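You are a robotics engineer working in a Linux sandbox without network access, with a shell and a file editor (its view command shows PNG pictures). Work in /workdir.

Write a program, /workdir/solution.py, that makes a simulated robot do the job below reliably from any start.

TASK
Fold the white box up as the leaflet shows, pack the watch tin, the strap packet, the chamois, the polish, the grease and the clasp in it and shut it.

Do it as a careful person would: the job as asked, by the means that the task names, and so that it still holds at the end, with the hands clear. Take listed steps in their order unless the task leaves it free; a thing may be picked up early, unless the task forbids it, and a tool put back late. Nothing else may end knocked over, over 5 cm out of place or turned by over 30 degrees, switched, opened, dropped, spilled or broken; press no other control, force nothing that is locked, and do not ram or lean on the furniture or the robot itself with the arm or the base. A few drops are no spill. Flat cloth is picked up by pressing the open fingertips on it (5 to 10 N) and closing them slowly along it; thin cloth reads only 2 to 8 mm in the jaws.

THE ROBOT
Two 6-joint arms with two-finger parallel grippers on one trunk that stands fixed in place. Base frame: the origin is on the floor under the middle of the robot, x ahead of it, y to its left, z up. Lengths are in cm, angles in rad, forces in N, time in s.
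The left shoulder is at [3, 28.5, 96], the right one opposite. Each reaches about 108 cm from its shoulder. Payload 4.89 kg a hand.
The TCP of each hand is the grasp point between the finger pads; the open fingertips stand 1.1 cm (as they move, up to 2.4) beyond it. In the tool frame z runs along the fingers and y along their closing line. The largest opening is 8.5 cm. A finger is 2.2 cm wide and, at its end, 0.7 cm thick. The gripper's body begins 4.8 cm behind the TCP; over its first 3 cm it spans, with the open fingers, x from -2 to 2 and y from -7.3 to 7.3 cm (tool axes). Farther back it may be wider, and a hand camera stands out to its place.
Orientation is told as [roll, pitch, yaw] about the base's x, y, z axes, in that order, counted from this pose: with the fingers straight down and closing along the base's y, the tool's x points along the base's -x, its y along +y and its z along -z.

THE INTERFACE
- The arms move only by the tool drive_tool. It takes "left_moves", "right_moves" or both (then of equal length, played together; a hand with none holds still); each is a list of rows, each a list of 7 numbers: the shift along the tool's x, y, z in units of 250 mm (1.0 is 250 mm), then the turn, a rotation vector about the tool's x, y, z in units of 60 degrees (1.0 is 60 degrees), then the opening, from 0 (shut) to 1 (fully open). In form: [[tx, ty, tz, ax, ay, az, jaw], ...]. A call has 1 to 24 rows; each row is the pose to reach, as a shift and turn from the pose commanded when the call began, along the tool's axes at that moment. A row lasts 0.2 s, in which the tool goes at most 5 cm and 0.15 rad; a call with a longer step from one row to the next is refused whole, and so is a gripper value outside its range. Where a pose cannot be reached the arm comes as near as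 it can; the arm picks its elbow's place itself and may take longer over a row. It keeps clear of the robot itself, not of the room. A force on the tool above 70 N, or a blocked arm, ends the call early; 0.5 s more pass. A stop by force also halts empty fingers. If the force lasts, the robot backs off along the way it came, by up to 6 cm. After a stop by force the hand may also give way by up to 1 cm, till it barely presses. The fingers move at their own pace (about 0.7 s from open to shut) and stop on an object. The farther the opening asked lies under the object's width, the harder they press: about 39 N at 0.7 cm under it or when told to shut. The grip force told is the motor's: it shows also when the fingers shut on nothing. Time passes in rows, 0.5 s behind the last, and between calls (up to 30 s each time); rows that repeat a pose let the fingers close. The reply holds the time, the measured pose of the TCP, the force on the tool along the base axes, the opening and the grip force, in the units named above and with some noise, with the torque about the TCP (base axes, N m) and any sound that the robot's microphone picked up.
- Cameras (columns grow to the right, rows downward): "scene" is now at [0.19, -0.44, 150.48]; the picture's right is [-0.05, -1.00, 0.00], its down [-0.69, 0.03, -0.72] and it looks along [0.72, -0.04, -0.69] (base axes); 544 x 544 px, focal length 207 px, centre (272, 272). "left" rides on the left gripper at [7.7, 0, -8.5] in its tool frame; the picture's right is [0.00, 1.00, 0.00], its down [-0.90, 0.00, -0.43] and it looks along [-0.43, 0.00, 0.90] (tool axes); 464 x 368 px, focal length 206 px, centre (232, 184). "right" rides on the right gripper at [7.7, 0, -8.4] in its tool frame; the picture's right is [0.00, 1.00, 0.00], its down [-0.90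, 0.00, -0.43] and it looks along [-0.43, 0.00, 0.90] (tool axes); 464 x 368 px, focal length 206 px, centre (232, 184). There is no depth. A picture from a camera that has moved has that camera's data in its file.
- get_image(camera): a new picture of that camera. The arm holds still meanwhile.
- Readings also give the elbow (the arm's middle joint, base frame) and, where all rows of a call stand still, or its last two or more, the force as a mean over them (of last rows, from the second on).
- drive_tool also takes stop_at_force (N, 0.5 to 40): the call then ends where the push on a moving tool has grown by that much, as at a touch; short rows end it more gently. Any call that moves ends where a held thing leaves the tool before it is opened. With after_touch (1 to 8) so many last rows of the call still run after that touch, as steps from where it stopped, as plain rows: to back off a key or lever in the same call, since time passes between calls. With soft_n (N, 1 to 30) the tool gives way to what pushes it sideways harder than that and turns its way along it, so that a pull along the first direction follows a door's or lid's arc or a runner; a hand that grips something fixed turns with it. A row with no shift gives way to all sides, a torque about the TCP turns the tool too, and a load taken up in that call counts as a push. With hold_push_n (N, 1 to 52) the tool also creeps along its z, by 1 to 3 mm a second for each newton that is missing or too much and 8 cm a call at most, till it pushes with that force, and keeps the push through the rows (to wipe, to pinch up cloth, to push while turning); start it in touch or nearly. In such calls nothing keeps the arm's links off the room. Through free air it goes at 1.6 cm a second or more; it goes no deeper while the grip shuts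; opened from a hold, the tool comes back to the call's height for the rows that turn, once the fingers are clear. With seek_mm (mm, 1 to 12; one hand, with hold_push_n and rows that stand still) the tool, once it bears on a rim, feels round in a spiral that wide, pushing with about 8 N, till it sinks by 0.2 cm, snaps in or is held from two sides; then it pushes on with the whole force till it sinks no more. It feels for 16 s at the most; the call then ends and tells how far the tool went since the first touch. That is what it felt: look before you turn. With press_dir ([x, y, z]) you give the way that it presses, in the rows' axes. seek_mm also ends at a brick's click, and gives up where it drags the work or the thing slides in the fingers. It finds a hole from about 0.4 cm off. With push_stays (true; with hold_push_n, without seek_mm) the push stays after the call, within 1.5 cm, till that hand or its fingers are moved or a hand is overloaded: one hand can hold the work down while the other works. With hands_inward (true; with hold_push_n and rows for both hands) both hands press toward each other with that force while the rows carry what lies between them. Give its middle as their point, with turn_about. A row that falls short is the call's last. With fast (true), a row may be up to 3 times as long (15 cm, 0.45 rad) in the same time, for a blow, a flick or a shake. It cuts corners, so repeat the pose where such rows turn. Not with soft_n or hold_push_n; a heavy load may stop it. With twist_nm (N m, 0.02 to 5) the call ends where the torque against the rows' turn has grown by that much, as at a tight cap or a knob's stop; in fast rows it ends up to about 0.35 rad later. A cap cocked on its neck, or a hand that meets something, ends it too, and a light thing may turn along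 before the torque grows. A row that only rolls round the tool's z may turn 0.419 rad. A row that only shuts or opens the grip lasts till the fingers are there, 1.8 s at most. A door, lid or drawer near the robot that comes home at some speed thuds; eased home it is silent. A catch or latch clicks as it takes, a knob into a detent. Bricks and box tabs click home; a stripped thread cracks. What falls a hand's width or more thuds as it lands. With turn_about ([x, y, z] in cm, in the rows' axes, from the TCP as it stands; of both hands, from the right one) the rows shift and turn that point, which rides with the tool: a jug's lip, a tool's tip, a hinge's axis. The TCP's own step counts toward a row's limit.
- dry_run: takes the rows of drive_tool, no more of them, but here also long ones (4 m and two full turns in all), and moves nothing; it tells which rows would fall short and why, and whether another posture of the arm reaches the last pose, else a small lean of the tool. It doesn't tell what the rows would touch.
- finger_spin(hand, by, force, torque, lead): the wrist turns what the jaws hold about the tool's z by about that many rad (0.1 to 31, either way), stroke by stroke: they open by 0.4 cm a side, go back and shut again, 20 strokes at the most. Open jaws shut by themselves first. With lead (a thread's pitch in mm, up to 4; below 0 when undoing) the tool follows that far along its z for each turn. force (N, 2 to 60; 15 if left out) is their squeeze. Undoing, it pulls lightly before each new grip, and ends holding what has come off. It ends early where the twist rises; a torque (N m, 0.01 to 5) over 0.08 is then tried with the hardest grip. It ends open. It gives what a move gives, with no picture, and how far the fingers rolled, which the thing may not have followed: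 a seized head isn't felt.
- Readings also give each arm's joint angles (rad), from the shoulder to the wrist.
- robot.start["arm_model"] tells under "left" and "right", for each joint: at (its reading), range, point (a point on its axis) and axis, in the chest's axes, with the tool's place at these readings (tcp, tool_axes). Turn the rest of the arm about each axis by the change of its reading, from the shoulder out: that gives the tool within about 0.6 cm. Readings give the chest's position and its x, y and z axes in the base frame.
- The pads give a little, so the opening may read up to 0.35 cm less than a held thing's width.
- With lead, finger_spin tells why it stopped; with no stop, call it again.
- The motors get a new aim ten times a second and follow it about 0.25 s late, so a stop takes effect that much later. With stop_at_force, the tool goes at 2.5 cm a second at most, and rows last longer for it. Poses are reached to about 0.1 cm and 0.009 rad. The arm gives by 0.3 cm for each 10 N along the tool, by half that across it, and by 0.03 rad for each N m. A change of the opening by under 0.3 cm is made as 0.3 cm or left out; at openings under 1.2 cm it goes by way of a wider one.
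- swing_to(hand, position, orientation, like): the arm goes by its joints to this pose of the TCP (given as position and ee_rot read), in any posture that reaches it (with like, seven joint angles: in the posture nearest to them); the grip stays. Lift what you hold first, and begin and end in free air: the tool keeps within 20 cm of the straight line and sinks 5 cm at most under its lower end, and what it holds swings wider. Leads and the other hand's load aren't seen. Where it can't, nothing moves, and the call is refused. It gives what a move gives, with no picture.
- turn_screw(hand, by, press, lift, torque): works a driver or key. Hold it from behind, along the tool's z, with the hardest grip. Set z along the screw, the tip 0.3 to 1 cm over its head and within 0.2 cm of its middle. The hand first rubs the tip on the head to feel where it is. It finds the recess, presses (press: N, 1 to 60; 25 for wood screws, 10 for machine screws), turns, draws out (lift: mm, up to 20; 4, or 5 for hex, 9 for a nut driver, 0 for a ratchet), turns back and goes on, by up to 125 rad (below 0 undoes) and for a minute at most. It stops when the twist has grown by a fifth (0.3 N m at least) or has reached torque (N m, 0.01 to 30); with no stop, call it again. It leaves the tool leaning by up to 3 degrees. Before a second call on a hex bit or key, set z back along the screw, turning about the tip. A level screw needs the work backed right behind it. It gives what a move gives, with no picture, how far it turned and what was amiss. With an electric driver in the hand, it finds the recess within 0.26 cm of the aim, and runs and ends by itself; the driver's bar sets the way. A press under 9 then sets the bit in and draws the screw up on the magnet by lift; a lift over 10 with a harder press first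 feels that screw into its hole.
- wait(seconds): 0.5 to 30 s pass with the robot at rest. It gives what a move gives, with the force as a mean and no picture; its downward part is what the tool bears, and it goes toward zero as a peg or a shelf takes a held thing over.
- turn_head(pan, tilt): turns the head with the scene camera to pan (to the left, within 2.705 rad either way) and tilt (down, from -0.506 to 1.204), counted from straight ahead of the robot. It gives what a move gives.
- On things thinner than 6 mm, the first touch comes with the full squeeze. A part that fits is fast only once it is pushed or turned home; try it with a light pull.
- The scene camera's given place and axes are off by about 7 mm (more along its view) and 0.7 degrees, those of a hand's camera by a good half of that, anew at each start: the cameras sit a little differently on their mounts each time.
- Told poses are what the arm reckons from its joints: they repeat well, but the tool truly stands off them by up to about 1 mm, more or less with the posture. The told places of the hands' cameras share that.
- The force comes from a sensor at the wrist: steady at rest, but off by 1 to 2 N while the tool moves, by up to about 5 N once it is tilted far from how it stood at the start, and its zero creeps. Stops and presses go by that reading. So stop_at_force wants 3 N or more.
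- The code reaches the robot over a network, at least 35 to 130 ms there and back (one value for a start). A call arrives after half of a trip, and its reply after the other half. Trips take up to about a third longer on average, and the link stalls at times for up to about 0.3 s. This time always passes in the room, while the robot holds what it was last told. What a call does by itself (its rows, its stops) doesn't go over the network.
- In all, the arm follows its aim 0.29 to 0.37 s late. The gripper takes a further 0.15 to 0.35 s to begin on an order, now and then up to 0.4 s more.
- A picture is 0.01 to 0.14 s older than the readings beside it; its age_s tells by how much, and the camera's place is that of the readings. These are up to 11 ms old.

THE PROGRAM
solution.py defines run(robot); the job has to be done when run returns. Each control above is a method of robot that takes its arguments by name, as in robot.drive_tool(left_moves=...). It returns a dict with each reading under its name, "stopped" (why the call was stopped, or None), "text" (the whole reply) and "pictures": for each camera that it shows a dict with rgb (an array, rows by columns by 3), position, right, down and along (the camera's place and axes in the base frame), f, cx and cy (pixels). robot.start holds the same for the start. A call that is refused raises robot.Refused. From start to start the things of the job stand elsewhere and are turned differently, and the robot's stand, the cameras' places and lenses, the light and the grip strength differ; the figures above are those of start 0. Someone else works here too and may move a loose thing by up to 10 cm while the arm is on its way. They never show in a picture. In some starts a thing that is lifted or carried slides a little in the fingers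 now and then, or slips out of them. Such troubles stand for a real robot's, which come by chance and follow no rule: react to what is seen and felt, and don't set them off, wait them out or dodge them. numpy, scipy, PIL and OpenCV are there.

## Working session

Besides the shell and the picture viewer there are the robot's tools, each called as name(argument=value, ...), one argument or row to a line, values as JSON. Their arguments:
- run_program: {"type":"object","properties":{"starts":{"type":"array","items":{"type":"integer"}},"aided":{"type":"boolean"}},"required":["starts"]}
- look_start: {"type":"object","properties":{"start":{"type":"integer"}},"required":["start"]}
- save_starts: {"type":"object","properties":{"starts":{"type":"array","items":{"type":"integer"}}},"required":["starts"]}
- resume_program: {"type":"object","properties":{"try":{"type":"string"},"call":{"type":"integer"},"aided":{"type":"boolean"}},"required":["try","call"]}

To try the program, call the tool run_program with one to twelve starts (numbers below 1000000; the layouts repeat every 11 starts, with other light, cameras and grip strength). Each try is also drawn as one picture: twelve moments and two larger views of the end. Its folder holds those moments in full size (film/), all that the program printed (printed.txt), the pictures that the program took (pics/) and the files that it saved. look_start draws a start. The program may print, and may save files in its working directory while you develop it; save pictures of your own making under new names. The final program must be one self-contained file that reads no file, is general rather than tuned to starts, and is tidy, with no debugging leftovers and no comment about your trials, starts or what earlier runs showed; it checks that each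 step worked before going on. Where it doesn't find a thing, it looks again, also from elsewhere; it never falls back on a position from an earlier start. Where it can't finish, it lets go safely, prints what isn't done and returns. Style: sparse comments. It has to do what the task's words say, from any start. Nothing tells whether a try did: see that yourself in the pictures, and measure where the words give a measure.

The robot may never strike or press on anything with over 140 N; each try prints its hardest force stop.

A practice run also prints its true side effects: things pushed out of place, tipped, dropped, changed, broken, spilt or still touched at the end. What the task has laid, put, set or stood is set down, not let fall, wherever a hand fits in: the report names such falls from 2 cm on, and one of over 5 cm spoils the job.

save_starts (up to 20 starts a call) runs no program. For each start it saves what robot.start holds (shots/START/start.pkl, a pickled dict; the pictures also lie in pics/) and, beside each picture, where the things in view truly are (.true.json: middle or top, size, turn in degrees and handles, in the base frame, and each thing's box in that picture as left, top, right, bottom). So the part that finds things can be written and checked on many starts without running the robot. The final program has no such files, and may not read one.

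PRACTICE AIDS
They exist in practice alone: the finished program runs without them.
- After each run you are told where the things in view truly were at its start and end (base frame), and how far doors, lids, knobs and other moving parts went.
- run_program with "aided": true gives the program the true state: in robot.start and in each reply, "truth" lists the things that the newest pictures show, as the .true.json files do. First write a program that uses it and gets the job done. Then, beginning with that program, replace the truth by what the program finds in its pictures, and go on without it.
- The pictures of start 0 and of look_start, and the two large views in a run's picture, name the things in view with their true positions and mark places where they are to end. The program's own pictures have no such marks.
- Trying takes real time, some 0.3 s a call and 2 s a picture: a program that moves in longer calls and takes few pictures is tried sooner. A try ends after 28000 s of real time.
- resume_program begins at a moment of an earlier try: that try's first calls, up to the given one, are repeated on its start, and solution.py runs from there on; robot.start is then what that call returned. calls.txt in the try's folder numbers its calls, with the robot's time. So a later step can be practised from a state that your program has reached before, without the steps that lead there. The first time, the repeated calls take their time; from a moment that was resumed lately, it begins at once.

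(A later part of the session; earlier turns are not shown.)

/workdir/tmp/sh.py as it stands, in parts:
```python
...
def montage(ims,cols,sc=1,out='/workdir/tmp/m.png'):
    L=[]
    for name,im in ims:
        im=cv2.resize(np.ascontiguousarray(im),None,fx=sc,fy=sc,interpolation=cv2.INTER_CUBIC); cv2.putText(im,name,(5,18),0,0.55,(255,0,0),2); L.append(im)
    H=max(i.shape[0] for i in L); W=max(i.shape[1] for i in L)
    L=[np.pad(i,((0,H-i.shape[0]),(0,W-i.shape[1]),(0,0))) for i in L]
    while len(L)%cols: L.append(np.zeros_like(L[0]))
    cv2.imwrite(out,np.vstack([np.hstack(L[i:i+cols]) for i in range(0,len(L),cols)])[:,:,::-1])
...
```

run_program(
  starts=[400,401,402,403,404,405,406,407,408,409,410],
  aided=false,
)

```text
start 400: the program ran to its end; ended at 816 s after 418 calls; force stops 0; side effects: none; picture: runs/070_start400/film.png
truly, at the start (base frame, cm): white box middle [80.7, -9.0, 74.1], turned -11.0 degrees; watch tin middle [93.6, -30.7, 75.1], turned 118.0 degrees; white box inside top [80.7, -8.9, 74.3], turned -11.0 degrees; strap packet middle [76.3, -36.2, 74.9], turned 7.0 degrees; chamois middle [92.9, 36.3, 74.8], turned -180.0 degrees; polish middle [91.5, -42.2, 74.9], turned 163.0 degrees; grease middle [70.0, 37.4, 74.9], turned -24.0 degrees; clasp middle [66.6, 12.9, 74.8], turned -37.0 degrees; white box left lid wing middle [73.5, 14.7, 74.1], turned to 0.0 degrees (shut 90.0, open 0.0); white box inner wall middle [77.5, -25.2, 74.1], turned to -0.0 degrees (shut 90.0, open 0.0); white box lid flap middle [86.7, 22.1, 74.1], turned to 0.0 degrees (shut 90.0, open 0.0); white box wall top middle [78.0, -22.6, 74.1], turned to -0.0 degrees (shut 90.0, open 0.0); white box left front ear middle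 [66.2, -17.7, 74.1], turned to -0.0 degrees (shut 90.0, open 0.0); white box left back ear middle [70.5, 4.2, 74.1], turned to 0.0 degrees (shut 90.0, open 0.0); white box lid middle [84.8, 12.2, 74.1], turned to 0.0 degrees (shut 90.0, open 0.0); white box front wall middle [78.5, -19.9, 74.1], turned to -0.0 degrees (shut 90.0, open 0.0)
truly, at the end (base frame, cm): white box left lid wing middle [70.7, 9.7, 77.0], turned to 93.2 degrees (shut 90.0, open 0.0); white box right lid wing middle [70.3, -9.5, 77.0], turned to 93.0 degrees (shut 90.0, open 0.0); white box left side middle [70.3, 10.2, 76.6], turned to 91.5 degrees (shut 90.0, open 0.0); white box right side middle [69.9, -10.1, 76.6], turned to 89.4 degrees (shut 90.0, open 0.0); white box lid middle [70.8, 0.1, 78.8], turned to 93.3 degrees (shut 90.0, open 0.0); white box back wall middle [78.8, -0.1, 76.6], turned to 87.4 degrees (shut 90.0, open 0.0); white box wall top middle [61.7, 0.2, 79.0], turned to 90.2 degrees (shut 90.0, open 0.0); white box lid flap middle [62.6, 0.2, 76.8], turned to 86.4 degrees (shut 90.0, open 0.0); white box inner wall middle [62.1, 0.2, 76.6], turned to 88.9 degrees (shut 90.0, open 0.0); white box front wall middle [61.4, 0.3, 76.6], turned to 89.4 degrees (shut 90.0, open 0.0)
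truly, parts that move: white box left lid wing turns from 90 (shut) to 0 (open) degrees: 0 at the start, -0.1 to 172 on the way, 93.2 at the end; white box inner wall turns from 90 (shut) to 0 (open) degrees: -0 at the start, -0 to 110.7 on the way, 88.9 at the end; white box lid flap turns from 90 (shut) to 0 (open) degrees: 0 at the start, 0 to 118.2 on the way, 86.4 at the end; white box wall top turns from 90 (shut) to 0 (open) degrees: -0 at the start, -0 to 91.6 on the way, 90.2 at the end; white box left front ear turns from 90 (shut) to 0 (open) degrees: -0 at the start, -64.1 to 155.8 on the way, 89.6 at the end; white box left back ear turns from 90 (shut) to 0 (open) degrees: 0 at the start, -64.1 to 167.3 on the way, 89.5 at the end; white box lid turns from 90 (shut) to 0 (open) degrees: 0 at the start, -1.2 to 93.3 on the way, 93.3 at the end; white box front wall turns from 90 (shut) to 0 (open) degrees: -0 at the start, -0 to 90.5 on the way, 89.4 at the end
Trying to pack the polish: stopped in row 5 (right hand): the held thing left the tool; the commanded pose is now the measured one.
Trying to pack the clasp: stopped in row 13 (left hand): the held thing left the tool; the commanded pose is now the measured one.
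The box is folded, packed and shut.

start 401: the program ran to its end; ended at 740 s after 391 calls; force stops 0; side effects: none; picture: runs/070_start401/film.png
truly, at the start (base frame, cm): white box middle [78.4, 0.1, 74.1], turned -14.0 degrees; watch tin middle [94.3, -27.8, 75.1], turned -13.0 degrees; white box inside top [78.5, 0.3, 74.3], turned -14.0 degrees; strap packet middle [79.2, -29.9, 74.9], turned 124.0 degrees; chamois middle [92.4, 44.6, 74.8], turned 43.0 degrees; polish middle [69.9, -30.1, 74.9], turned -115.0 degrees; grease middle [100.0, 31.4, 74.9], turned -34.0 degrees; clasp middle [67.0, 23.3, 74.8], turned 156.0 degrees; white box inner wall middle [74.3, -15.8, 74.1], turned to -0.0 degrees (shut 90.0, open 0.0); white box wall top middle [75.0, -13.2, 74.1], turned to -0.0 degrees (shut 90.0, open 0.0); white box front wall middle [75.7, -10.6, 74.1], turned to -0.0 degrees (shut 90.0, open 0.0); white box left front ear middle [63.5, -7.6, 74.1], turned to -0.0 degrees (shut 90.0, open 0.0); white box right front ear middle [87.8, -13.9, 74.1], turned to -0.0 degrees (shut 90.0, open 0.0); white box left side middle [66.3, 3.3, 74.1], turned to 0.0 degrees (shut 90.0, open 0.0); white box right side middle [90.6, -3.0, 74.1], turned to 0.0 degrees (shut 90.0, open 0.0); white box left lid wing middle [72.7, 24.3, 74.1], turned to 0.0 degrees (shut 90.0, open 0.0)
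truly, at the end (base frame, cm): white box right lid wing middle [73.6, -9.0, 76.9], turned to 92.0 degrees (shut 90.0, open 0.0); white box left lid wing middle [73.9, 10.3, 76.9], turned to 93.1 degrees (shut 90.0, open 0.0); white box right side middle [73.2, -9.5, 76.6], turned to 89.4 degrees (shut 90.0, open 0.0); white box left side middle [73.5, 10.8, 76.6], turned to 91.5 degrees (shut 90.0, open 0.0); white box lid middle [74.0, 0.7, 78.8], turned to 93.9 degrees (shut 90.0, open 0.0); white box back wall middle [82.1, 0.6, 76.6], turned to 87.5 degrees (shut 90.0, open 0.0); white box wall top middle [65.0, 0.8, 79.0], turned to 89.7 degrees (shut 90.0, open 0.0); white box inner wall middle [65.4, 0.8, 76.6], turned to 89.4 degrees (shut 90.0, open 0.0); white box front wall middle [64.7, 0.8, 76.6], turned to 89.4 degrees (shut 90.0, open 0.0)
truly, parts that move: white box inner wall turns from 90 (shut) to 0 (open) degrees: -0 at the start, -0 to 110.5 on the way, 89.4 at the end; white box wall top turns from 90 (shut) to 0 (open) degrees: -0 at the start, -0 to 91.2 on the way, 89.7 at the end; white box front wall turns from 90 (shut) to 0 (open) degrees: -0 at the start, -0 to 90.5 on the way, 89.4 at the end; white box left front ear turns from 90 (shut) to 0 (open) degrees: -0 at the start, -48.2 to 156.9 on the way, 89.6 at the end; white box right front ear turns from 90 (shut) to 0 (open) degrees: -0 at the start, -43.3 to 157.6 on the way, 89.6 at the end; white box left side turns from 90 (shut) to 0 (open) degrees: 0 at the start, 0 to 153.4 on the way, 91.5 at the end; white box right side turns from 90 (shut) to 0 (open) degrees: 0 at the start, 0 to 152.1 on the way, 89.4 at the end; white box left lid wing turns from 90 (shut) to 0 (open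) degrees: 0 at the start, 0 to 172 on the way, 93.1 at the end
Trying to set the grease aside: stopped in row 8 (left hand): the held thing left the tool; the commanded pose is now the measured one.
The box is folded, packed and shut.

start 402: the program ran to its end; ended at 781 s after 389 calls; force stops 0; side effects: none; picture: runs/070_start402/film.png
truly, at the start (base frame, cm): white box middle [79.2, -5.7, 74.1], turned -6.0 degrees; watch tin middle [74.2, -40.2, 75.1], turned -82.0 degrees; white box inside top [79.2, -5.5, 74.3], turned -6.0 degrees; strap packet middle [96.9, -36.1, 74.9], turned -95.0 degrees; chamois middle [81.0, 47.2, 74.8], turned 127.0 degrees; polish middle [73.4, -31.4, 74.9], turned 178.0 degrees; grease middle [87.7, 30.2, 74.9], turned 180.0 degrees; clasp middle [69.9, 29.9, 74.8], turned -81.0 degrees; white box left front ear middle [65.5, -15.5, 74.1], turned to -0.0 degrees (shut 90.0, open 0.0); white box inner wall middle [77.4, -22.1, 74.1], turned to -0.0 degrees (shut 90.0, open 0.0); white box wall top middle [77.7, -19.4, 74.1], turned to -0.0 degrees (shut 90.0, open 0.0); white box front wall middle [78.0, -16.7, 74.1], turned to -0.0 degrees (shut 90.0, open 0.0); white box left side middle [66.7, -4.3, 74.1], turned to 0.0 degrees (shut 90.0, open 0.0); white box left lid wing middle [70.0, 17.4, 74.1], turned to 0.0 degrees (shut 90.0, open 0.0); white box left back ear middle [67.9, 6.7, 74.1], turned to 0.0 degrees (shut 90.0, open 0.0); white box right front ear middle [90.4, -18.2, 74.1], turned to -0.0 degrees (shut 90.0, open 0.0)
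truly, at the end (base frame, cm): white box left lid wing middle [70.7, 9.8, 76.9], turned to 93.6 degrees (shut 90.0, open 0.0); white box right lid wing middle [70.3, -9.4, 76.9], turned to 92.9 degrees (shut 90.0, open 0.0); white box right side middle [69.9, -9.9, 76.6], turned to 89.5 degrees (shut 90.0, open 0.0); white box left side middle [70.3, 10.3, 76.6], turned to 91.5 degrees (shut 90.0, open 0.0); white box lid middle [70.8, 0.2, 78.8], turned to 93.5 degrees (shut 90.0, open 0.0); white box back wall middle [78.9, 0.1, 76.6], turned to 87.4 degrees (shut 90.0, open 0.0); white box wall top middle [61.7, 0.4, 78.9], turned to 92.0 degrees (shut 90.0, open 0.0); white box inner wall middle [62.1, 0.4, 76.6], turned to 87.2 degrees (shut 90.0, open 0.0); white box front wall middle [61.4, 0.4, 76.6], turned to 89.4 degrees (shut 90.0, open 0.0); leaflet middle [108.9, 1.9, 87.3], turned -87.0 degrees
truly, parts that move: white box left front ear turns from 90 (shut) to 0 (open) degrees: -0 at the start, -56 to 158.1 on the way, 89.6 at the end; white box inner wall turns from 90 (shut) to 0 (open) degrees: -0 at the start, -0 to 110.4 on the way, 87.2 at the end; white box wall top turns from 90 (shut) to 0 (open) degrees: -0 at the start, -0 to 92 on the way, 92 at the end; white box front wall turns from 90 (shut) to 0 (open) degrees: -0 at the start, -0 to 90.5 on the way, 89.4 at the end; white box left side turns from 90 (shut) to 0 (open) degrees: 0 at the start, 0 to 155.4 on the way, 91.5 at the end; white box left lid wing turns from 90 (shut) to 0 (open) degrees: 0 at the start, -0.4 to 172 on the way, 93.6 at the end; white box left back ear turns from 90 (shut) to 0 (open) degrees: 0 at the start, -55.9 to 167.9 on the way, 89.5 at the end; white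 box right front ear turns from 90 (shut) to 0 (open) degrees: -0 at the start, -48.4 to 155.7 on the way, 89.6 at the end
The box is folded, packed and shut.

start 403: the program ran to its end; ended at 779 s after 399 calls; force stops 0; side effects: none; picture: runs/070_start403/film.png
truly, at the start (base frame, cm): white box middle [80.0, -16.6, 74.1], turned 20.0 degrees; watch tin middle [69.3, -40.9, 75.1], turned 115.0 degrees; white box inside top [79.9, -16.4, 74.3], turned 20.0 degrees; strap packet middle [89.1, -53.3, 74.9], turned 77.0 degrees; chamois middle [86.5, 20.1, 74.8], turned 157.0 degrees; polish middle [94.5, -39.4, 74.9], turned 37.0 degrees; grease middle [94.9, 4.7, 74.9], turned -38.0 degrees; clasp middle [84.6, 27.0, 74.8], turned -130.0 degrees; white box lid flap middle [69.3, 13.3, 74.1], turned to 0.0 degrees (shut 90.0, open 0.0); white box lid middle [72.7, 3.8, 74.1], turned to 0.0 degrees (shut 90.0, open 0.0); white box right lid wing middle [83.5, 8.0, 74.1], turned to 0.0 degrees (shut 90.0, open 0.0); white box left lid wing middle [61.7, 0.2, 74.1], turned to 0.0 degrees (shut 90.0, open 0.0); white box left front ear middle [72.0, -31.4, 74.1], turned to -0.0 degrees (shut 90.0, open 0.0); white box back wall middle [76.3, -6.1, 74.1], turned to -0.0 degrees (shut 90.0, open 0.0); white box inner wall middle [85.5, -32.1, 74.1], turned to -0.0 degrees (shut 90.0, open 0.0); white box wall top middle [84.6, -29.6, 74.1], turned to -0.0 degrees (shut 90.0, open 0.0)
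truly, at the end (base frame, cm): white box right lid wing middle [70.6, -9.3, 76.9], turned to 92.3 degrees (shut 90.0, open 0.0); white box left lid wing middle [70.7, 9.9, 76.9], turned to 93.3 degrees (shut 90.0, open 0.0); white box right side middle [70.1, -9.9, 76.6], turned to 89.4 degrees (shut 90.0, open 0.0); white box left side middle [70.2, 10.4, 76.6], turned to 91.5 degrees (shut 90.0, open 0.0); white box lid middle [70.9, 0.3, 78.8], turned to 93.7 degrees (shut 90.0, open 0.0); white box back wall middle [79.0, 0.3, 76.6], turned to 87.4 degrees (shut 90.0, open 0.0); white box wall top middle [61.8, 0.4, 79.0], turned to 90.3 degrees (shut 90.0, open 0.0); white box lid flap middle [62.7, 0.3, 76.7], turned to 86.0 degrees (shut 90.0, open 0.0); white box inner wall middle [62.2, 0.4, 76.6], turned to 88.8 degrees (shut 90.0, open 0.0); white box front wall middle [61.5, 0.4, 76.6], turned to 89.4 degrees (shut 90.0, open 0.0)
truly, parts that move: white box lid flap turns from 90 (shut) to 0 (open) degrees: 0 at the start, 0 to 116.9 on the way, 86 at the end; white box lid turns from 90 (shut) to 0 (open) degrees: 0 at the start, -1.3 to 93.7 on the way, 93.7 at the end; white box right lid wing turns from 90 (shut) to 0 (open) degrees: 0 at the start, -0.4 to 172 on the way, 92.3 at the end; white box left lid wing turns from 90 (shut) to 0 (open) degrees: 0 at the start, 0 to 172 on the way, 93.3 at the end; white box left front ear turns from 90 (shut) to 0 (open) degrees: -0 at the start, -38.1 to 156.4 on the way, 89.6 at the end; white box back wall turns from 90 (shut) to 0 (open) degrees: -0 at the start, -0 to 90.2 on the way, 87.4 at the end; white box inner wall turns from 90 (shut) to 0 (open) degrees: -0 at the start, -0 to 110.6 on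 the way, 88.8 at the end; white box wall top turns from 90 (shut) to 0 (open) degrees: -0 at the start, -0 to 91.9 on the way, 90.3 at the end
Trying to set the grease aside: stopped in row 6 (left hand): the held thing left the tool; the commanded pose is now the measured one.
The box is folded, packed and shut.

start 404: the program ran to its end; ended at 754 s after 388 calls; force stops 0; side effects: none; picture: runs/070_start404/film.png
truly, at the start (base frame, cm): white box middle [82.5, 1.3, 74.1], turned -4.0 degrees; watch tin middle [97.3, -32.3, 75.1], turned -63.0 degrees; white box inside top [82.5, 1.4, 74.3], turned -4.0 degrees; strap packet middle [72.4, -22.6, 74.9], turned 122.0 degrees; chamois middle [91.1, 51.3, 74.8], turned 62.0 degrees; polish middle [66.3, -37.6, 74.9], turned 45.0 degrees; grease middle [82.1, 40.0, 74.9], turned -2.0 degrees; clasp middle [72.7, 37.4, 74.8], turned -96.0 degrees; white box left lid wing middle [72.6, 24.0, 74.1], turned to 0.0 degrees (shut 90.0, open 0.0); white box lid flap middle [84.9, 32.9, 74.1], turned to 0.0 degrees (shut 90.0, open 0.0); white box lid middle [84.1, 22.8, 74.1], turned to 0.0 degrees (shut 90.0, open 0.0); white box left back ear middle [70.8, 13.2, 74.1], turned to 0.0 degrees (shut 90.0, open 0.0); white box left front ear middle [69.1, -9.0, 74.1], turned to -0.0 degrees (shut 90.0, open 0.0); white box back wall middle [83.3, 12.3, 74.1], turned to -0.0 degrees (shut 90.0, open 0.0); white box inner wall middle [81.3, -15.2, 74.1], turned to -0.0 degrees (shut 90.0, open 0.0); white box wall top middle [81.5, -12.5, 74.1], turned to -0.0 degrees (shut 90.0, open 0.0)
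truly, at the end (base frame, cm): white box right lid wing middle [70.3, -9.6, 76.9], turned to 91.8 degrees (shut 90.0, open 0.0); white box left lid wing middle [70.7, 9.7, 76.9], turned to 93.1 degrees (shut 90.0, open 0.0); white box right side middle [69.9, -10.1, 76.6], turned to 89.4 degrees (shut 90.0, open 0.0); white box left side middle [70.3, 10.1, 76.6], turned to 91.5 degrees (shut 90.0, open 0.0); white box lid middle [70.8, 0.0, 78.8], turned to 93.8 degrees (shut 90.0, open 0.0); white box back wall middle [78.8, -0.1, 76.6], turned to 87.5 degrees (shut 90.0, open 0.0); white box wall top middle [61.7, 0.2, 79.0], turned to 90.0 degrees (shut 90.0, open 0.0); white box inner wall middle [62.1, 0.2, 76.6], turned to 89.1 degrees (shut 90.0, open 0.0); white box front wall middle [61.4, 0.2, 76.6], turned to 89.4 degrees (shut 90.0, open 0.0); leaflet middle [109.8, 14.8, 87.3], turned -93.0 degrees
truly, parts that move: white box left lid wing turns from 90 (shut) to 0 (open) degrees: 0 at the start, -0.4 to 172 on the way, 93.1 at the end; white box lid flap turns from 90 (shut) to 0 (open) degrees: 0 at the start, 0 to 118.1 on the way, 85.9 at the end; white box lid turns from 90 (shut) to 0 (open) degrees: 0 at the start, -1.3 to 93.8 on the way, 93.8 at the end; white box left back ear turns from 90 (shut) to 0 (open) degrees: 0 at the start, -38.5 to 167.9 on the way, 89.5 at the end; white box left front ear turns from 90 (shut) to 0 (open) degrees: -0 at the start, -38.5 to 156 on the way, 89.6 at the end; white box back wall turns from 90 (shut) to 0 (open) degrees: -0 at the start, -0.5 to 89.5 on the way, 87.5 at the end; white box inner wall turns from 90 (shut) to 0 (open) degrees: -0 at the start, -0 to 110.5 on the way, 89.1 at the end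; white box wall top turns from 90 (shut) to 0 (open) degrees: -0 at the start, -0 to 91.3 on the way, 90 at the end
The box is folded, packed and shut.

start 405: the program ran to its end; ended at 738 s after 384 calls; force stops 0; side effects: none; picture: runs/070_start405/film.png
truly, at the start (base frame, cm): white box middle [79.4, -11.5, 74.1], turned 161.0 degrees; watch tin middle [93.8, -41.9, 75.1], turned 161.0 degrees; white box inside top [79.4, -11.6, 74.3], turned 161.0 degrees; strap packet middle [78.9, -52.5, 74.9], turned 118.0 degrees; chamois middle [88.3, 31.0, 74.8], turned -20.0 degrees; polish middle [98.1, -49.2, 74.9], turned -106.0 degrees; grease middle [108.5, 15.1, 74.9], turned -146.0 degrees; clasp middle [69.7, 30.8, 74.8], turned -128.0 degrees; white box right lid wing middle [61.3, -28.4, 74.1], turned to 0.0 degrees (shut 90.0, open 0.0); white box lid flap middle [69.0, -41.4, 74.1], turned to 0.0 degrees (shut 90.0, open 0.0); white box lid middle [72.3, -31.9, 74.1], turned to -0.0 degrees (shut 90.0, open 0.0); white box right back ear middle [64.0, -17.8, 74.1], turned to 0.0 degrees (shut 90.0, open 0.0); white box back wall middle [75.8, -21.9, 74.1], turned to -0.0 degrees (shut 90.0, open 0.0); white box left lid wing middle [83.2, -36.0, 74.1], turned to 0.0 degrees (shut 90.0, open 0.0); white box right front ear middle [71.3, 3.3, 74.1], turned to -0.0 degrees (shut 90.0, open 0.0); white box right side middle [67.6, -7.3, 74.1], turned to 0.0 degrees (shut 90.0, open 0.0)
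truly, at the end (base frame, cm): white box left lid wing middle [72.8, 9.6, 77.0], turned to 93.1 degrees (shut 90.0, open 0.0); white box left side middle [72.4, 10.1, 76.6], turned to 91.5 degrees (shut 90.0, open 0.0); white box right lid wing middle [72.9, -9.6, 77.0], turned to 92.9 degrees (shut 90.0, open 0.0); white box right side middle [72.5, -10.2, 76.6], turned to 89.7 degrees (shut 90.0, open 0.0); white box lid middle [73.2, 0.0, 78.8], turned to 93.3 degrees (shut 90.0, open 0.0); white box back wall middle [81.2, 0.0, 76.6], turned to 87.4 degrees (shut 90.0, open 0.0); white box wall top middle [64.1, 0.0, 78.9], turned to 93.8 degrees (shut 90.0, open 0.0); white box lid flap middle [64.9, 0.0, 76.8], turned to 86.3 degrees (shut 90.0, open 0.0); white box inner wall middle [64.5, 0.0, 76.5], turned to 85.3 degrees (shut 90.0, open 0.0); white box front wall middle [63.8, 0.0, 76.6], turned to 89.4 degrees (shut 90.0, open 0.0); leaflet middle [116.1, -16.4, 87.3], turned -93.0 degrees
truly, parts that move: white box right lid wing turns from 90 (shut) to 0 (open) degrees: 0 at the start, -0.1 to 172 on the way, 92.9 at the end; white box lid flap turns from 90 (shut) to 0 (open) degrees: 0 at the start, -0.2 to 116.6 on the way, 86.3 at the end; white box lid turns from 90 (shut) to 0 (open) degrees: -0 at the start, -1.3 to 93.3 on the way, 93.3 at the end; white box right back ear turns from 90 (shut) to 0 (open) degrees: 0 at the start, -46.7 to 167.7 on the way, 89.4 at the end; white box back wall turns from 90 (shut) to 0 (open) degrees: -0 at the start, -0.2 to 90.3 on the way, 87.4 at the end; white box left lid wing turns from 90 (shut) to 0 (open) degrees: 0 at the start, -0.3 to 172 on the way, 93.1 at the end; white box right front ear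 turns from 90 (shut) to 0 (open) degrees: -0 at the start, -46.7 to 155.4 on the way, 89.6 at the end; white box right side turns from 90 (shut) to 0 (open) degrees: 0 at the start, 0 to 153.1 on the way, 89.7 at the end
The box is folded, packed and shut.

start 406: the program ran to its end; ended at 1015 s after 514 calls; force stops 0; side effects: none; picture: runs/070_start406/film.png
truly, at the start (base frame, cm): white box middle [75.4, -19.4, 74.1], turned -17.0 degrees; watch tin middle [67.9, -44.4, 75.1], turned -146.0 degrees; white box inside top [75.4, -19.2, 74.3], turned -17.0 degrees; strap packet middle [72.5, -56.9, 74.9], turned -100.0 degrees; chamois middle [88.2, 30.7, 74.8], turned -138.0 degrees; polish middle [65.2, -55.4, 74.9], turned -154.0 degrees; grease middle [76.2, 19.5, 74.9], turned -161.0 degrees; clasp middle [64.4, 3.2, 74.8], turned 140.0 degrees; white box left front ear middle [60.2, -26.6, 74.1], turned to -0.0 degrees (shut 90.0, open 0.0); white box inner wall middle [70.7, -35.2, 74.1], turned to -0.0 degrees (shut 90.0, open 0.0); white box wall top middle [71.5, -32.7, 74.1], turned to -0.0 degrees (shut 90.0, open 0.0); white box front wall middle [72.2, -30.0, 74.1], turned to -0.0 degrees (shut 90.0, open 0.0); white box left side middle [63.4, -15.8, 74.1], turned to 0.0 degrees (shut 90.0, open 0.0); white box right front ear middle [84.2, -33.8, 74.1], turned to -0.0 degrees (shut 90.0, open 0.0)
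truly, at the end (base frame, cm): white box right lid wing middle [69.9, -9.7, 77.0], turned to 92.8 degrees (shut 90.0, open 0.0); white box left lid wing middle [70.2, 9.5, 77.0], turned to 93.3 degrees (shut 90.0, open 0.0); white box right side middle [69.5, -10.2, 76.6], turned to 89.8 degrees (shut 90.0, open 0.0); white box left side middle [69.8, 10.0, 76.6], turned to 91.5 degrees (shut 90.0, open 0.0); white box lid middle [70.3, -0.1, 78.8], turned to 93.4 degrees (shut 90.0, open 0.0); white box back wall middle [78.4, -0.2, 76.6], turned to 87.4 degrees (shut 90.0, open 0.0); white box wall top middle [61.3, 0.1, 78.9], turned to 94.1 degrees (shut 90.0, open 0.0); white box inner wall middle [61.7, 0.0, 76.5], turned to 85.1 degrees (shut 90.0, open 0.0); white box front wall middle [61.0, 0.1, 76.6], turned to 89.4 degrees (shut 90.0, open 0.0); leaflet middle [110.5, -3.3, 87.3], turned -88.0 degrees
truly, parts that move: white box left front ear turns from 90 (shut) to 0 (open) degrees: -0 at the start, -48.1 to 156.7 on the way, 89.6 at the end; white box inner wall turns from 90 (shut) to 0 (open) degrees: -0 at the start, -0 to 116.2 on the way, 85.1 at the end; white box wall top turns from 90 (shut) to 0 (open) degrees: -0 at the start, -0 to 94.9 on the way, 94.1 at the end; white box front wall turns from 90 (shut) to 0 (open) degrees: -0 at the start, -0 to 90.5 on the way, 89.4 at the end; white box left side turns from 90 (shut) to 0 (open) degrees: 0 at the start, 0 to 153.4 on the way, 91.5 at the end; white box right front ear turns from 90 (shut) to 0 (open) degrees: -0 at the start, -45.9 to 157.4 on the way, 89.6 at the end; white box back wall turns from 90 (shut) to 0 (open) degrees: -0 at the start, -0.5 to 89.5 on the way, 87.4 at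 the end; white box right side turns from 90 (shut) to 0 (open) degrees: 0 at the start, 0 to 152.7 on the way, 89.8 at the end
Trying to set the watch tin aside: stopped in row 5 (right hand): the held thing left the tool; the commanded pose is now the measured one.
Trying to roll the front wall over and lock it: the front stands at 52 degrees.
Trying to pack the watch tin: stopped in row 7 (right hand): the held thing left the tool; the commanded pose is now the measured one.
Trying to pack the polish: stopped in row 21 (right hand): the held thing left the tool; the commanded pose is now the measured one.
Trying to pack the polish: stopped in row 12 (right hand): the held thing left the tool; the commanded pose is now the measured one.
The box is folded, packed and shut.

start 407: the program ran to its end; ended at 774 s after 372 calls; force stops 0; side effects: none; picture: runs/070_start407/film.png
truly, at the start (base frame, cm): white box middle [75.9, -7.0, 74.1], turned -23.0 degrees; watch tin middle [98.1, -51.0, 75.1], turned 47.0 degrees; white box inside top [76.0, -6.9, 74.3], turned -23.0 degrees; strap packet middle [82.6, -52.8, 74.9], turned 75.0 degrees; chamois middle [81.9, 33.1, 74.8], turned 13.0 degrees; polish middle [77.0, -35.9, 74.9], turned -19.0 degrees; grease middle [93.8, 29.4, 74.9], turned 21.0 degrees; clasp middle [66.9, 22.6, 74.8], turned -130.0 degrees; white box inner wall middle [69.6, -22.3, 74.1], turned to -0.0 degrees (shut 90.0, open 0.0); white box wall top middle [70.6, -19.8, 74.1], turned to -0.0 degrees (shut 90.0, open 0.0); white box left front ear middle [60.0, -12.6, 74.1], turned to -0.0 degrees (shut 90.0, open 0.0); white box front wall middle [71.7, -17.2, 74.1], turned to -0.0 degrees (shut 90.0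, open 0.0); white box left back ear middle [68.6, 8.0, 74.1], turned to 0.0 degrees (shut 90.0, open 0.0); white box left lid wing middle [73.7, 17.7, 74.1], turned to 0.0 degrees (shut 90.0, open 0.0); white box right front ear middle [83.2, -22.2, 74.1], turned to -0.0 degrees (shut 90.0, open 0.0); white box left side middle [64.3, -2.2, 74.1], turned to 0.0 degrees (shut 90.0, open 0.0)
truly, at the end (base frame, cm): white box left lid wing middle [70.8, 9.8, 76.9], turned to 93.2 degrees (shut 90.0, open 0.0); white box right lid wing middle [70.2, -9.4, 76.9], turned to 92.3 degrees (shut 90.0, open 0.0); white box left side middle [70.3, 10.3, 76.6], turned to 91.5 degrees (shut 90.0, open 0.0); white box right side middle [69.7, -10.0, 76.6], turned to 89.4 degrees (shut 90.0, open 0.0); white box lid middle [70.7, 0.2, 78.8], turned to 93.6 degrees (shut 90.0, open 0.0); white box back wall middle [78.8, 0.0, 76.6], turned to 87.4 degrees (shut 90.0, open 0.0); white box wall top middle [61.7, 0.5, 79.0], turned to 90.4 degrees (shut 90.0, open 0.0); white box inner wall middle [62.1, 0.5, 76.6], turned to 88.7 degrees (shut 90.0, open 0.0); white box front wall middle [61.4, 0.5, 76.6], turned to 89.4 degrees (shut 90.0, open 0.0); leaflet middle [108.5, -10.7, 87.3], turned -91.0 degrees
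truly, parts that move: white box inner wall turns from 90 (shut) to 0 (open) degrees: -0 at the start, -0 to 110.4 on the way, 88.7 at the end; white box wall top turns from 90 (shut) to 0 (open) degrees: -0 at the start, -0 to 91.7 on the way, 90.4 at the end; white box left front ear turns from 90 (shut) to 0 (open) degrees: -0 at the start, -66.6 to 158 on the way, 89.6 at the end; white box front wall turns from 90 (shut) to 0 (open) degrees: -0 at the start, -0 to 90.5 on the way, 89.4 at the end; white box left back ear turns from 90 (shut) to 0 (open) degrees: 0 at the start, -66.5 to 169.5 on the way, 89.5 at the end; white box left lid wing turns from 90 (shut) to 0 (open) degrees: 0 at the start, 0 to 172 on the way, 93.2 at the end; white box right front ear turns from 90 (shut) to 0 (open) degrees: -0 at the start, -44.1 to 157.9 on the way, 89.6 at the end; white box left side turns from 90 (shut) to 0 (open) degrees: 0 at the start, 0 to 158.5 on the way, 91.5 at the end
The box is folded, packed and shut.

start 408: the program ran to its end; ended at 685 s after 351 calls; force stops 0; side effects: none; picture: runs/070_start408/film.png
truly, at the start (base frame, cm): white box middle [79.3, -3.1, 74.1], turned -17.0 degrees; watch tin middle [102.9, -35.8, 75.1], turned 122.0 degrees; white box inside top [79.4, -2.9, 74.3], turned -17.0 degrees; strap packet middle [63.5, -35.0, 74.9], turned -87.0 degrees; chamois middle [91.0, 44.4, 74.8], turned -1.0 degrees; polish middle [84.2, -29.7, 74.9], turned -79.0 degrees; grease middle [97.3, 32.4, 74.9], turned -74.0 degrees; clasp middle [81.0, 41.1, 74.8], turned 172.0 degrees; ink pad middle [28.5, -81.2, 76.8], turned 180.0 degrees
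truly, at the end (base frame, cm): white box right lid wing middle [70.7, -9.4, 76.9], turned to 92.6 degrees (shut 90.0, open 0.0); white box right side middle [70.2, -9.9, 76.6], turned to 89.4 degrees (shut 90.0, open 0.0); white box left lid wing middle [70.7, 9.8, 76.9], turned to 93.3 degrees (shut 90.0, open 0.0); white box left side middle [70.3, 10.3, 76.6], turned to 91.5 degrees (shut 90.0, open 0.0); white box lid middle [71.0, 0.3, 78.8], turned to 93.7 degrees (shut 90.0, open 0.0); white box back wall middle [79.0, 0.2, 76.6], turned to 87.5 degrees (shut 90.0, open 0.0); white box wall top middle [61.9, 0.3, 79.0], turned to 89.0 degrees (shut 90.0, open 0.0); white box inner wall middle [62.3, 0.3, 76.6], turned to 90.1 degrees (shut 90.0, open 0.0); white box front wall middle [61.6, 0.3, 76.6], turned to 89.4 degrees (shut 90.0, open 0.0)
truly, parts that move: white box left lid wing turns from 90 (shut) to 0 (open) degrees: 0 at the start, -0.3 to 172 on the way, 93.3 at the end; white box inner wall turns from 90 (shut) to 0 (open) degrees: -0 at the start, -0 to 110.8 on the way, 90.1 at the end; white box wall top turns from 90 (shut) to 0 (open) degrees: -0 at the start, -0 to 90.5 on the way, 89 at the end; white box front wall turns from 90 (shut) to 0 (open) degrees: -0 at the start, -0 to 90.5 on the way, 89.4 at the end; white box left back ear turns from 90 (shut) to 0 (open) degrees: 0 at the start, -44.7 to 171.7 on the way, 89.5 at the end; white box left front ear turns from 90 (shut) to 0 (open) degrees: -0 at the start, -44.7 to 157.2 on the way, 89.6 at the end; white box lid turns from 90 (shut) to 0 (open) degrees: 0 at the start, -1.2 to 93.7 on the way, 93.7 at the end; white box right front ear turns from 90 (shut) to 0 (open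) degrees: -0 at the start, -69.1 to 156.2 on the way, 89.6 at the end
The box is folded, packed and shut.

start 409: the program ran to its end; ended at 750 s after 377 calls; force stops 0; side effects: none; picture: runs/070_start409/film.png
truly, at the start (base frame, cm): white box middle [82.4, -6.3, 74.1], turned 31.0 degrees; watch tin middle [78.4, -31.2, 75.1], turned -5.0 degrees; white box inside top [82.3, -6.2, 74.3], turned 31.0 degrees; strap packet middle [79.3, -42.6, 74.9], turned -50.0 degrees; chamois middle [72.8, 32.1, 74.8], turned -79.0 degrees; polish middle [90.6, -36.3, 74.9], turned 71.0 degrees; grease middle [82.8, 50.7, 74.9], turned -53.0 degrees; clasp middle [78.2, 39.6, 74.8], turned -70.0 degrees; white box lid flap middle [66.3, 21.0, 74.1], turned to 0.0 degrees (shut 90.0, open 0.0); white box left side middle [71.6, -12.7, 74.1], turned to 0.0 degrees (shut 90.0, open 0.0); white box left back ear middle [66.0, -3.2, 74.1], turned to 0.0 degrees (shut 90.0, open 0.0); white box left lid wing middle [61.3, 6.7, 74.1], turned to 0.0 degrees (shut 90.0, open 0.0); white box left front ear middle [77.3, -22.4, 74.1], turned to -0.0 degrees (shut 90.0, open 0.0); white box lid middle [71.4, 12.3, 74.1], turned to -0.0 degrees (shut 90.0, open 0.0); white box right lid wing middle [81.2, 18.5, 74.1], turned to 0.0 degrees (shut 90.0, open 0.0); white box back wall middle [76.8, 3.2, 74.1], turned to -0.0 degrees (shut 90.0, open 0.0)
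truly, at the end (base frame, cm): white box left lid wing middle [74.3, 9.4, 77.0], turned to 93.0 degrees (shut 90.0, open 0.0); white box right lid wing middle [73.6, -9.9, 77.0], turned to 91.9 degrees (shut 90.0, open 0.0); white box left side middle [73.9, 9.8, 76.6], turned to 91.5 degrees (shut 90.0, open 0.0); white box right side middle [73.2, -10.4, 76.6], turned to 89.8 degrees (shut 90.0, open 0.0); white box lid middle [74.2, -0.3, 78.8], turned to 93.3 degrees (shut 90.0, open 0.0); white box back wall middle [82.3, -0.5, 76.6], turned to 87.4 degrees (shut 90.0, open 0.0); white box wall top middle [65.2, 0.0, 78.9], turned to 94.7 degrees (shut 90.0, open 0.0); white box inner wall middle [65.6, 0.0, 76.5], turned to 84.4 degrees (shut 90.0, open 0.0); white box front wall middle [64.9, 0.0, 76.6], turned to 89.4 degrees (shut 90.0, open 0.0); leaflet middle [112.4, -9.0, 87.3], turned -88.0 degrees
truly, parts that move: white box lid flap turns from 90 (shut) to 0 (open) degrees: 0 at the start, -0.3 to 119 on the way, 86.3 at the end; white box left side turns from 90 (shut) to 0 (open) degrees: 0 at the start, 0 to 148.3 on the way, 91.5 at the end; white box left back ear turns from 90 (shut) to 0 (open) degrees: 0 at the start, -29.4 to 172 on the way, 89.5 at the end; white box left lid wing turns from 90 (shut) to 0 (open) degrees: 0 at the start, 0 to 172 on the way, 93 at the end; white box left front ear turns from 90 (shut) to 0 (open) degrees: -0 at the start, -29.4 to 154.8 on the way, 89.6 at the end; white box lid turns from 90 (shut) to 0 (open) degrees: -0 at the start, -1.7 to 93.3 on the way, 93.3 at the end; white box right lid wing turns from 90 (shut) to 0 (open) degrees: 0 at the start, -0.1 to 172 on the way, 91.9 at the end; white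 box back wall turns from 90 (shut) to 0 (open) degrees: -0 at the start, -0 to 89.6 on the way, 87.4 at the end
The box is folded, packed and shut.

start 410: the program ran to its end; ended at 859 s after 445 calls; force stops 0; side effects: none; picture: runs/070_start410/film.png
truly, at the start (base frame, cm): white box middle [79.3, -10.2, 74.1], turned 12.0 degrees; watch tin middle [97.5, -44.2, 75.1], turned -96.0 degrees; white box inside top [79.3, -10.0, 74.3], turned 12.0 degrees; strap packet middle [82.0, -37.4, 74.9], turned 64.0 degrees; chamois middle [95.8, 23.7, 74.8], turned -155.0 degrees; polish middle [62.0, -10.2, 74.9], turned -176.0 degrees; grease middle [76.6, 43.3, 74.9], turned 162.0 degrees; clasp middle [75.6, 29.5, 74.8], turned -126.0 degrees; white box left side middle [67.0, -12.7, 74.1], turned to 0.0 degrees (shut 90.0, open 0.0); white box left front ear middle [69.4, -23.7, 74.1], turned to -0.0 degrees (shut 90.0, open 0.0); white box lid flap middle [72.9, 20.9, 74.1], turned to 0.0 degrees (shut 90.0, open 0.0); white box left lid wing middle [63.5, 8.9, 74.1], turned to 0.0 degrees (shut 90.0, open 0.0); white box left back ear middle [64.8, -2.0, 74.1], turned to 0.0 degrees (shut 90.0, open 0.0); white box lid middle [74.9, 11.0, 74.1], turned to 0.0 degrees (shut 90.0, open 0.0); white box front wall middle [81.6, -21.0, 74.1], turned to -0.0 degrees (shut 90.0, open 0.0); white box wall top middle [82.2, -23.7, 74.1], turned to -0.0 degrees (shut 90.0, open 0.0)
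truly, at the end (base frame, cm): white box left lid wing middle [70.5, 9.9, 76.9], turned to 92.9 degrees (shut 90.0, open 0.0); white box right lid wing middle [70.2, -9.3, 76.9], turned to 91.8 degrees (shut 90.0, open 0.0); white box left side middle [70.1, 10.4, 76.6], turned to 91.5 degrees (shut 90.0, open 0.0); white box right side middle [69.7, -9.9, 76.6], turned to 89.8 degrees (shut 90.0, open 0.0); white box lid middle [70.6, 0.3, 78.8], turned to 93.5 degrees (shut 90.0, open 0.0); white box back wall middle [78.7, 0.2, 76.6], turned to 87.4 degrees (shut 90.0, open 0.0); white box wall top middle [61.6, 0.4, 78.9], turned to 94.8 degrees (shut 90.0, open 0.0); white box inner wall middle [61.9, 0.4, 76.5], turned to 84.3 degrees (shut 90.0, open 0.0); white box front wall middle [61.2, 0.5, 76.6], turned to 89.4 degrees (shut 90.0, open 0.0); leaflet middle [111.2, -6.6, 87.3], turned -89.0 degrees
truly, parts that move: white box left side turns from 90 (shut) to 0 (open) degrees: 0 at the start, 0 to 152.7 on the way, 91.5 at the end; white box left front ear turns from 90 (shut) to 0 (open) degrees: -0 at the start, -46 to 156.8 on the way, 89.6 at the end; white box lid flap turns from 90 (shut) to 0 (open) degrees: 0 at the start, 0 to 119.2 on the way, 86.1 at the end; white box left lid wing turns from 90 (shut) to 0 (open) degrees: 0 at the start, 0 to 172 on the way, 92.9 at the end; white box left back ear turns from 90 (shut) to 0 (open) degrees: 0 at the start, -45.9 to 167.8 on the way, 89.5 at the end; white box lid turns from 90 (shut) to 0 (open) degrees: 0 at the start, -1.2 to 93.5 on the way, 93.5 at the end; white box front wall turns from 90 (shut) to 0 (open) degrees: -0 at the start, -0 to 90.5 on the way, 89.4 at the end; white box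 wall top turns from 90 (shut) to 0 (open) degrees: -0 at the start, -0 to 94.9 on the way, 94.8 at the end
Trying to set the clasp aside: stopped in row 3 (left hand): the held thing left the tool; the commanded pose is now the measured one.
Trying to pack the watch tin: stopped in row 5 (right hand): the held thing left the tool; the commanded pose is now the measured one.
Trying to pack the grease: stopped in row 9 (left hand): the held thing left the tool; the commanded pose is now the measured one.
Trying to pack the grease: stopped in row 7 (left hand): the held thing left the tool; the commanded pose is now the measured one.
The box is folded, packed and shut.
```

```bash
cd /workdir; cmp solution.py tmp/final_070.py && echo same; ls runs | tail -12; cat tmp/sh.py; for d in runs/070_*; do echo $d $(ls $d/pics/*.png | tail -8 | xargs -n1 basename); done; ls runs/070_start400 runs/070_start400/film
```

```text
same
069_start304
070_start400
070_start401
070_start402
070_start403
070_start404
070_start405
070_start406
070_start407
070_start408
070_start409
070_start410
import sys, pickle, numpy as np, cv2
def montage(ims,cols,sc=1,out='/workdir/tmp/m.png'):
    L=[]
    for name,im in ims:
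        im=cv2.resize(np.ascontiguousarray(im),None,fx=sc,fy=sc,interpolation=cv2.INTER_CUBIC); cv2.putText(im,name,(5,18),0,0.55,(255,0,0),2); L.append(im)
    H=max(i.shape[0] for i in L); W=max(i.shape[1] for i in L)
    L=[np.pad(i,((0,H-i.shape[0]),(0,W-i.shape[1]),(0,0))) for i in L]
    while len(L)%cols: L.append(np.zeros_like(L[0]))
    cv2.imwrite(out,np.vstack([np.hstack(L[i:i+cols]) for i in range(0,len(L),cols)])[:,:,::-1])
if __name__=='__main__':
    ims=[]
    for f in sys.argv[3:]:
        for c,p in pickle.load(open(f,'rb'))['pics'].items():
            if c: ims.append((f.split('/')[-1][:-4]+' %d'%c,p['rgb']))
    montage(ims,int(sys.argv[2]),float(sys.argv[1]))
runs/070_start400 443_right.png 448_left.png 450_left.png 451_right.png 453_left.png 454_right.png 468_left.png 469_right.png
runs/070_start401 415_right.png 420_left.png 422_left.png 423_right.png 426_left.png 427_right.png 441_left.png 442_right.png
runs/070_start402 414_right.png 419_left.png 421_left.png 422_right.png 424_left.png 425_right.png 439_left.png 440_right.png
runs/070_start403 424_right.png 429_left.png 431_left.png 432_right.png 434_left.png 435_right.png 449_left.png 450_right.png
runs/070_start404 413_right.png 418_left.png 420_left.png 421_right.png 423_left.png 424_right.png 438_left.png 439_right.png
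runs/070_start405 408_right.png 413_left.png 415_left.png 416_right.png 418_left.png 419_right.png 433_left.png 434_right.png
runs/070_start406 544_right.png 549_left.png 551_left.png 552_right.png 554_left.png 555_right.png 569_left.png 570_right.png
runs/070_start407 394_right.png 399_left.png 402_left.png 403_right.png 405_left.png 406_right.png 420_left.png 421_right.png
runs/070_start408 373_right.png 378_left.png 380_left.png 381_right.png 383_left.png 384_right.png 398_left.png 399_right.png
runs/070_start409 401_right.png 406_left.png 409_left.png 410_right.png 412_left.png 413_right.png 427_left.png 428_right.png
runs/070_start410 470_right.png 475_left.png 477_left.png 478_right.png 480_left.png 481_right.png 495_left.png 496_right.png
runs/070_start400:
calls.txt
film
film.png
pics
printed.txt
solution.py

runs/070_start400/film:
00_0s.png
01_38s.png
02_66s.png
03_105s.png
04_136s.png
05_200s.png
06_252s.png
07_355s.png
08_442s.png
09_616s.png
10_722s.png
11_816s.png
```

```bash
cd /workdir; cat > tmp/inside.py <<'E'
import sys,glob; sys.path.insert(0,'/workdir/tmp')
from sh import montage
from PIL import Image; import numpy as np
def im(f): return np.array(Image.open(f).convert('RGB'))
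A=[];B=[]
for d in sorted(glob.glob(f'/workdir/runs/{sys.argv[1]}_*')):
    F=sorted(glob.glob(d+'/pics/*.png'))
    A.append((d[-3:],np.hstack([im(f)[0:170,130:340] for f in F[-4:-2]])))
    B.append((d[-3:],np.hstack([im(f)[0:170,130:340] for f in F[-2:]])))
montage(A,3,1.4,'/workdir/tmp/m.png'); montage(B,3,1.2,'/workdir/tmp/m2.png')
E
python3 tmp/inside.py 070
```

```text
(no output)
```

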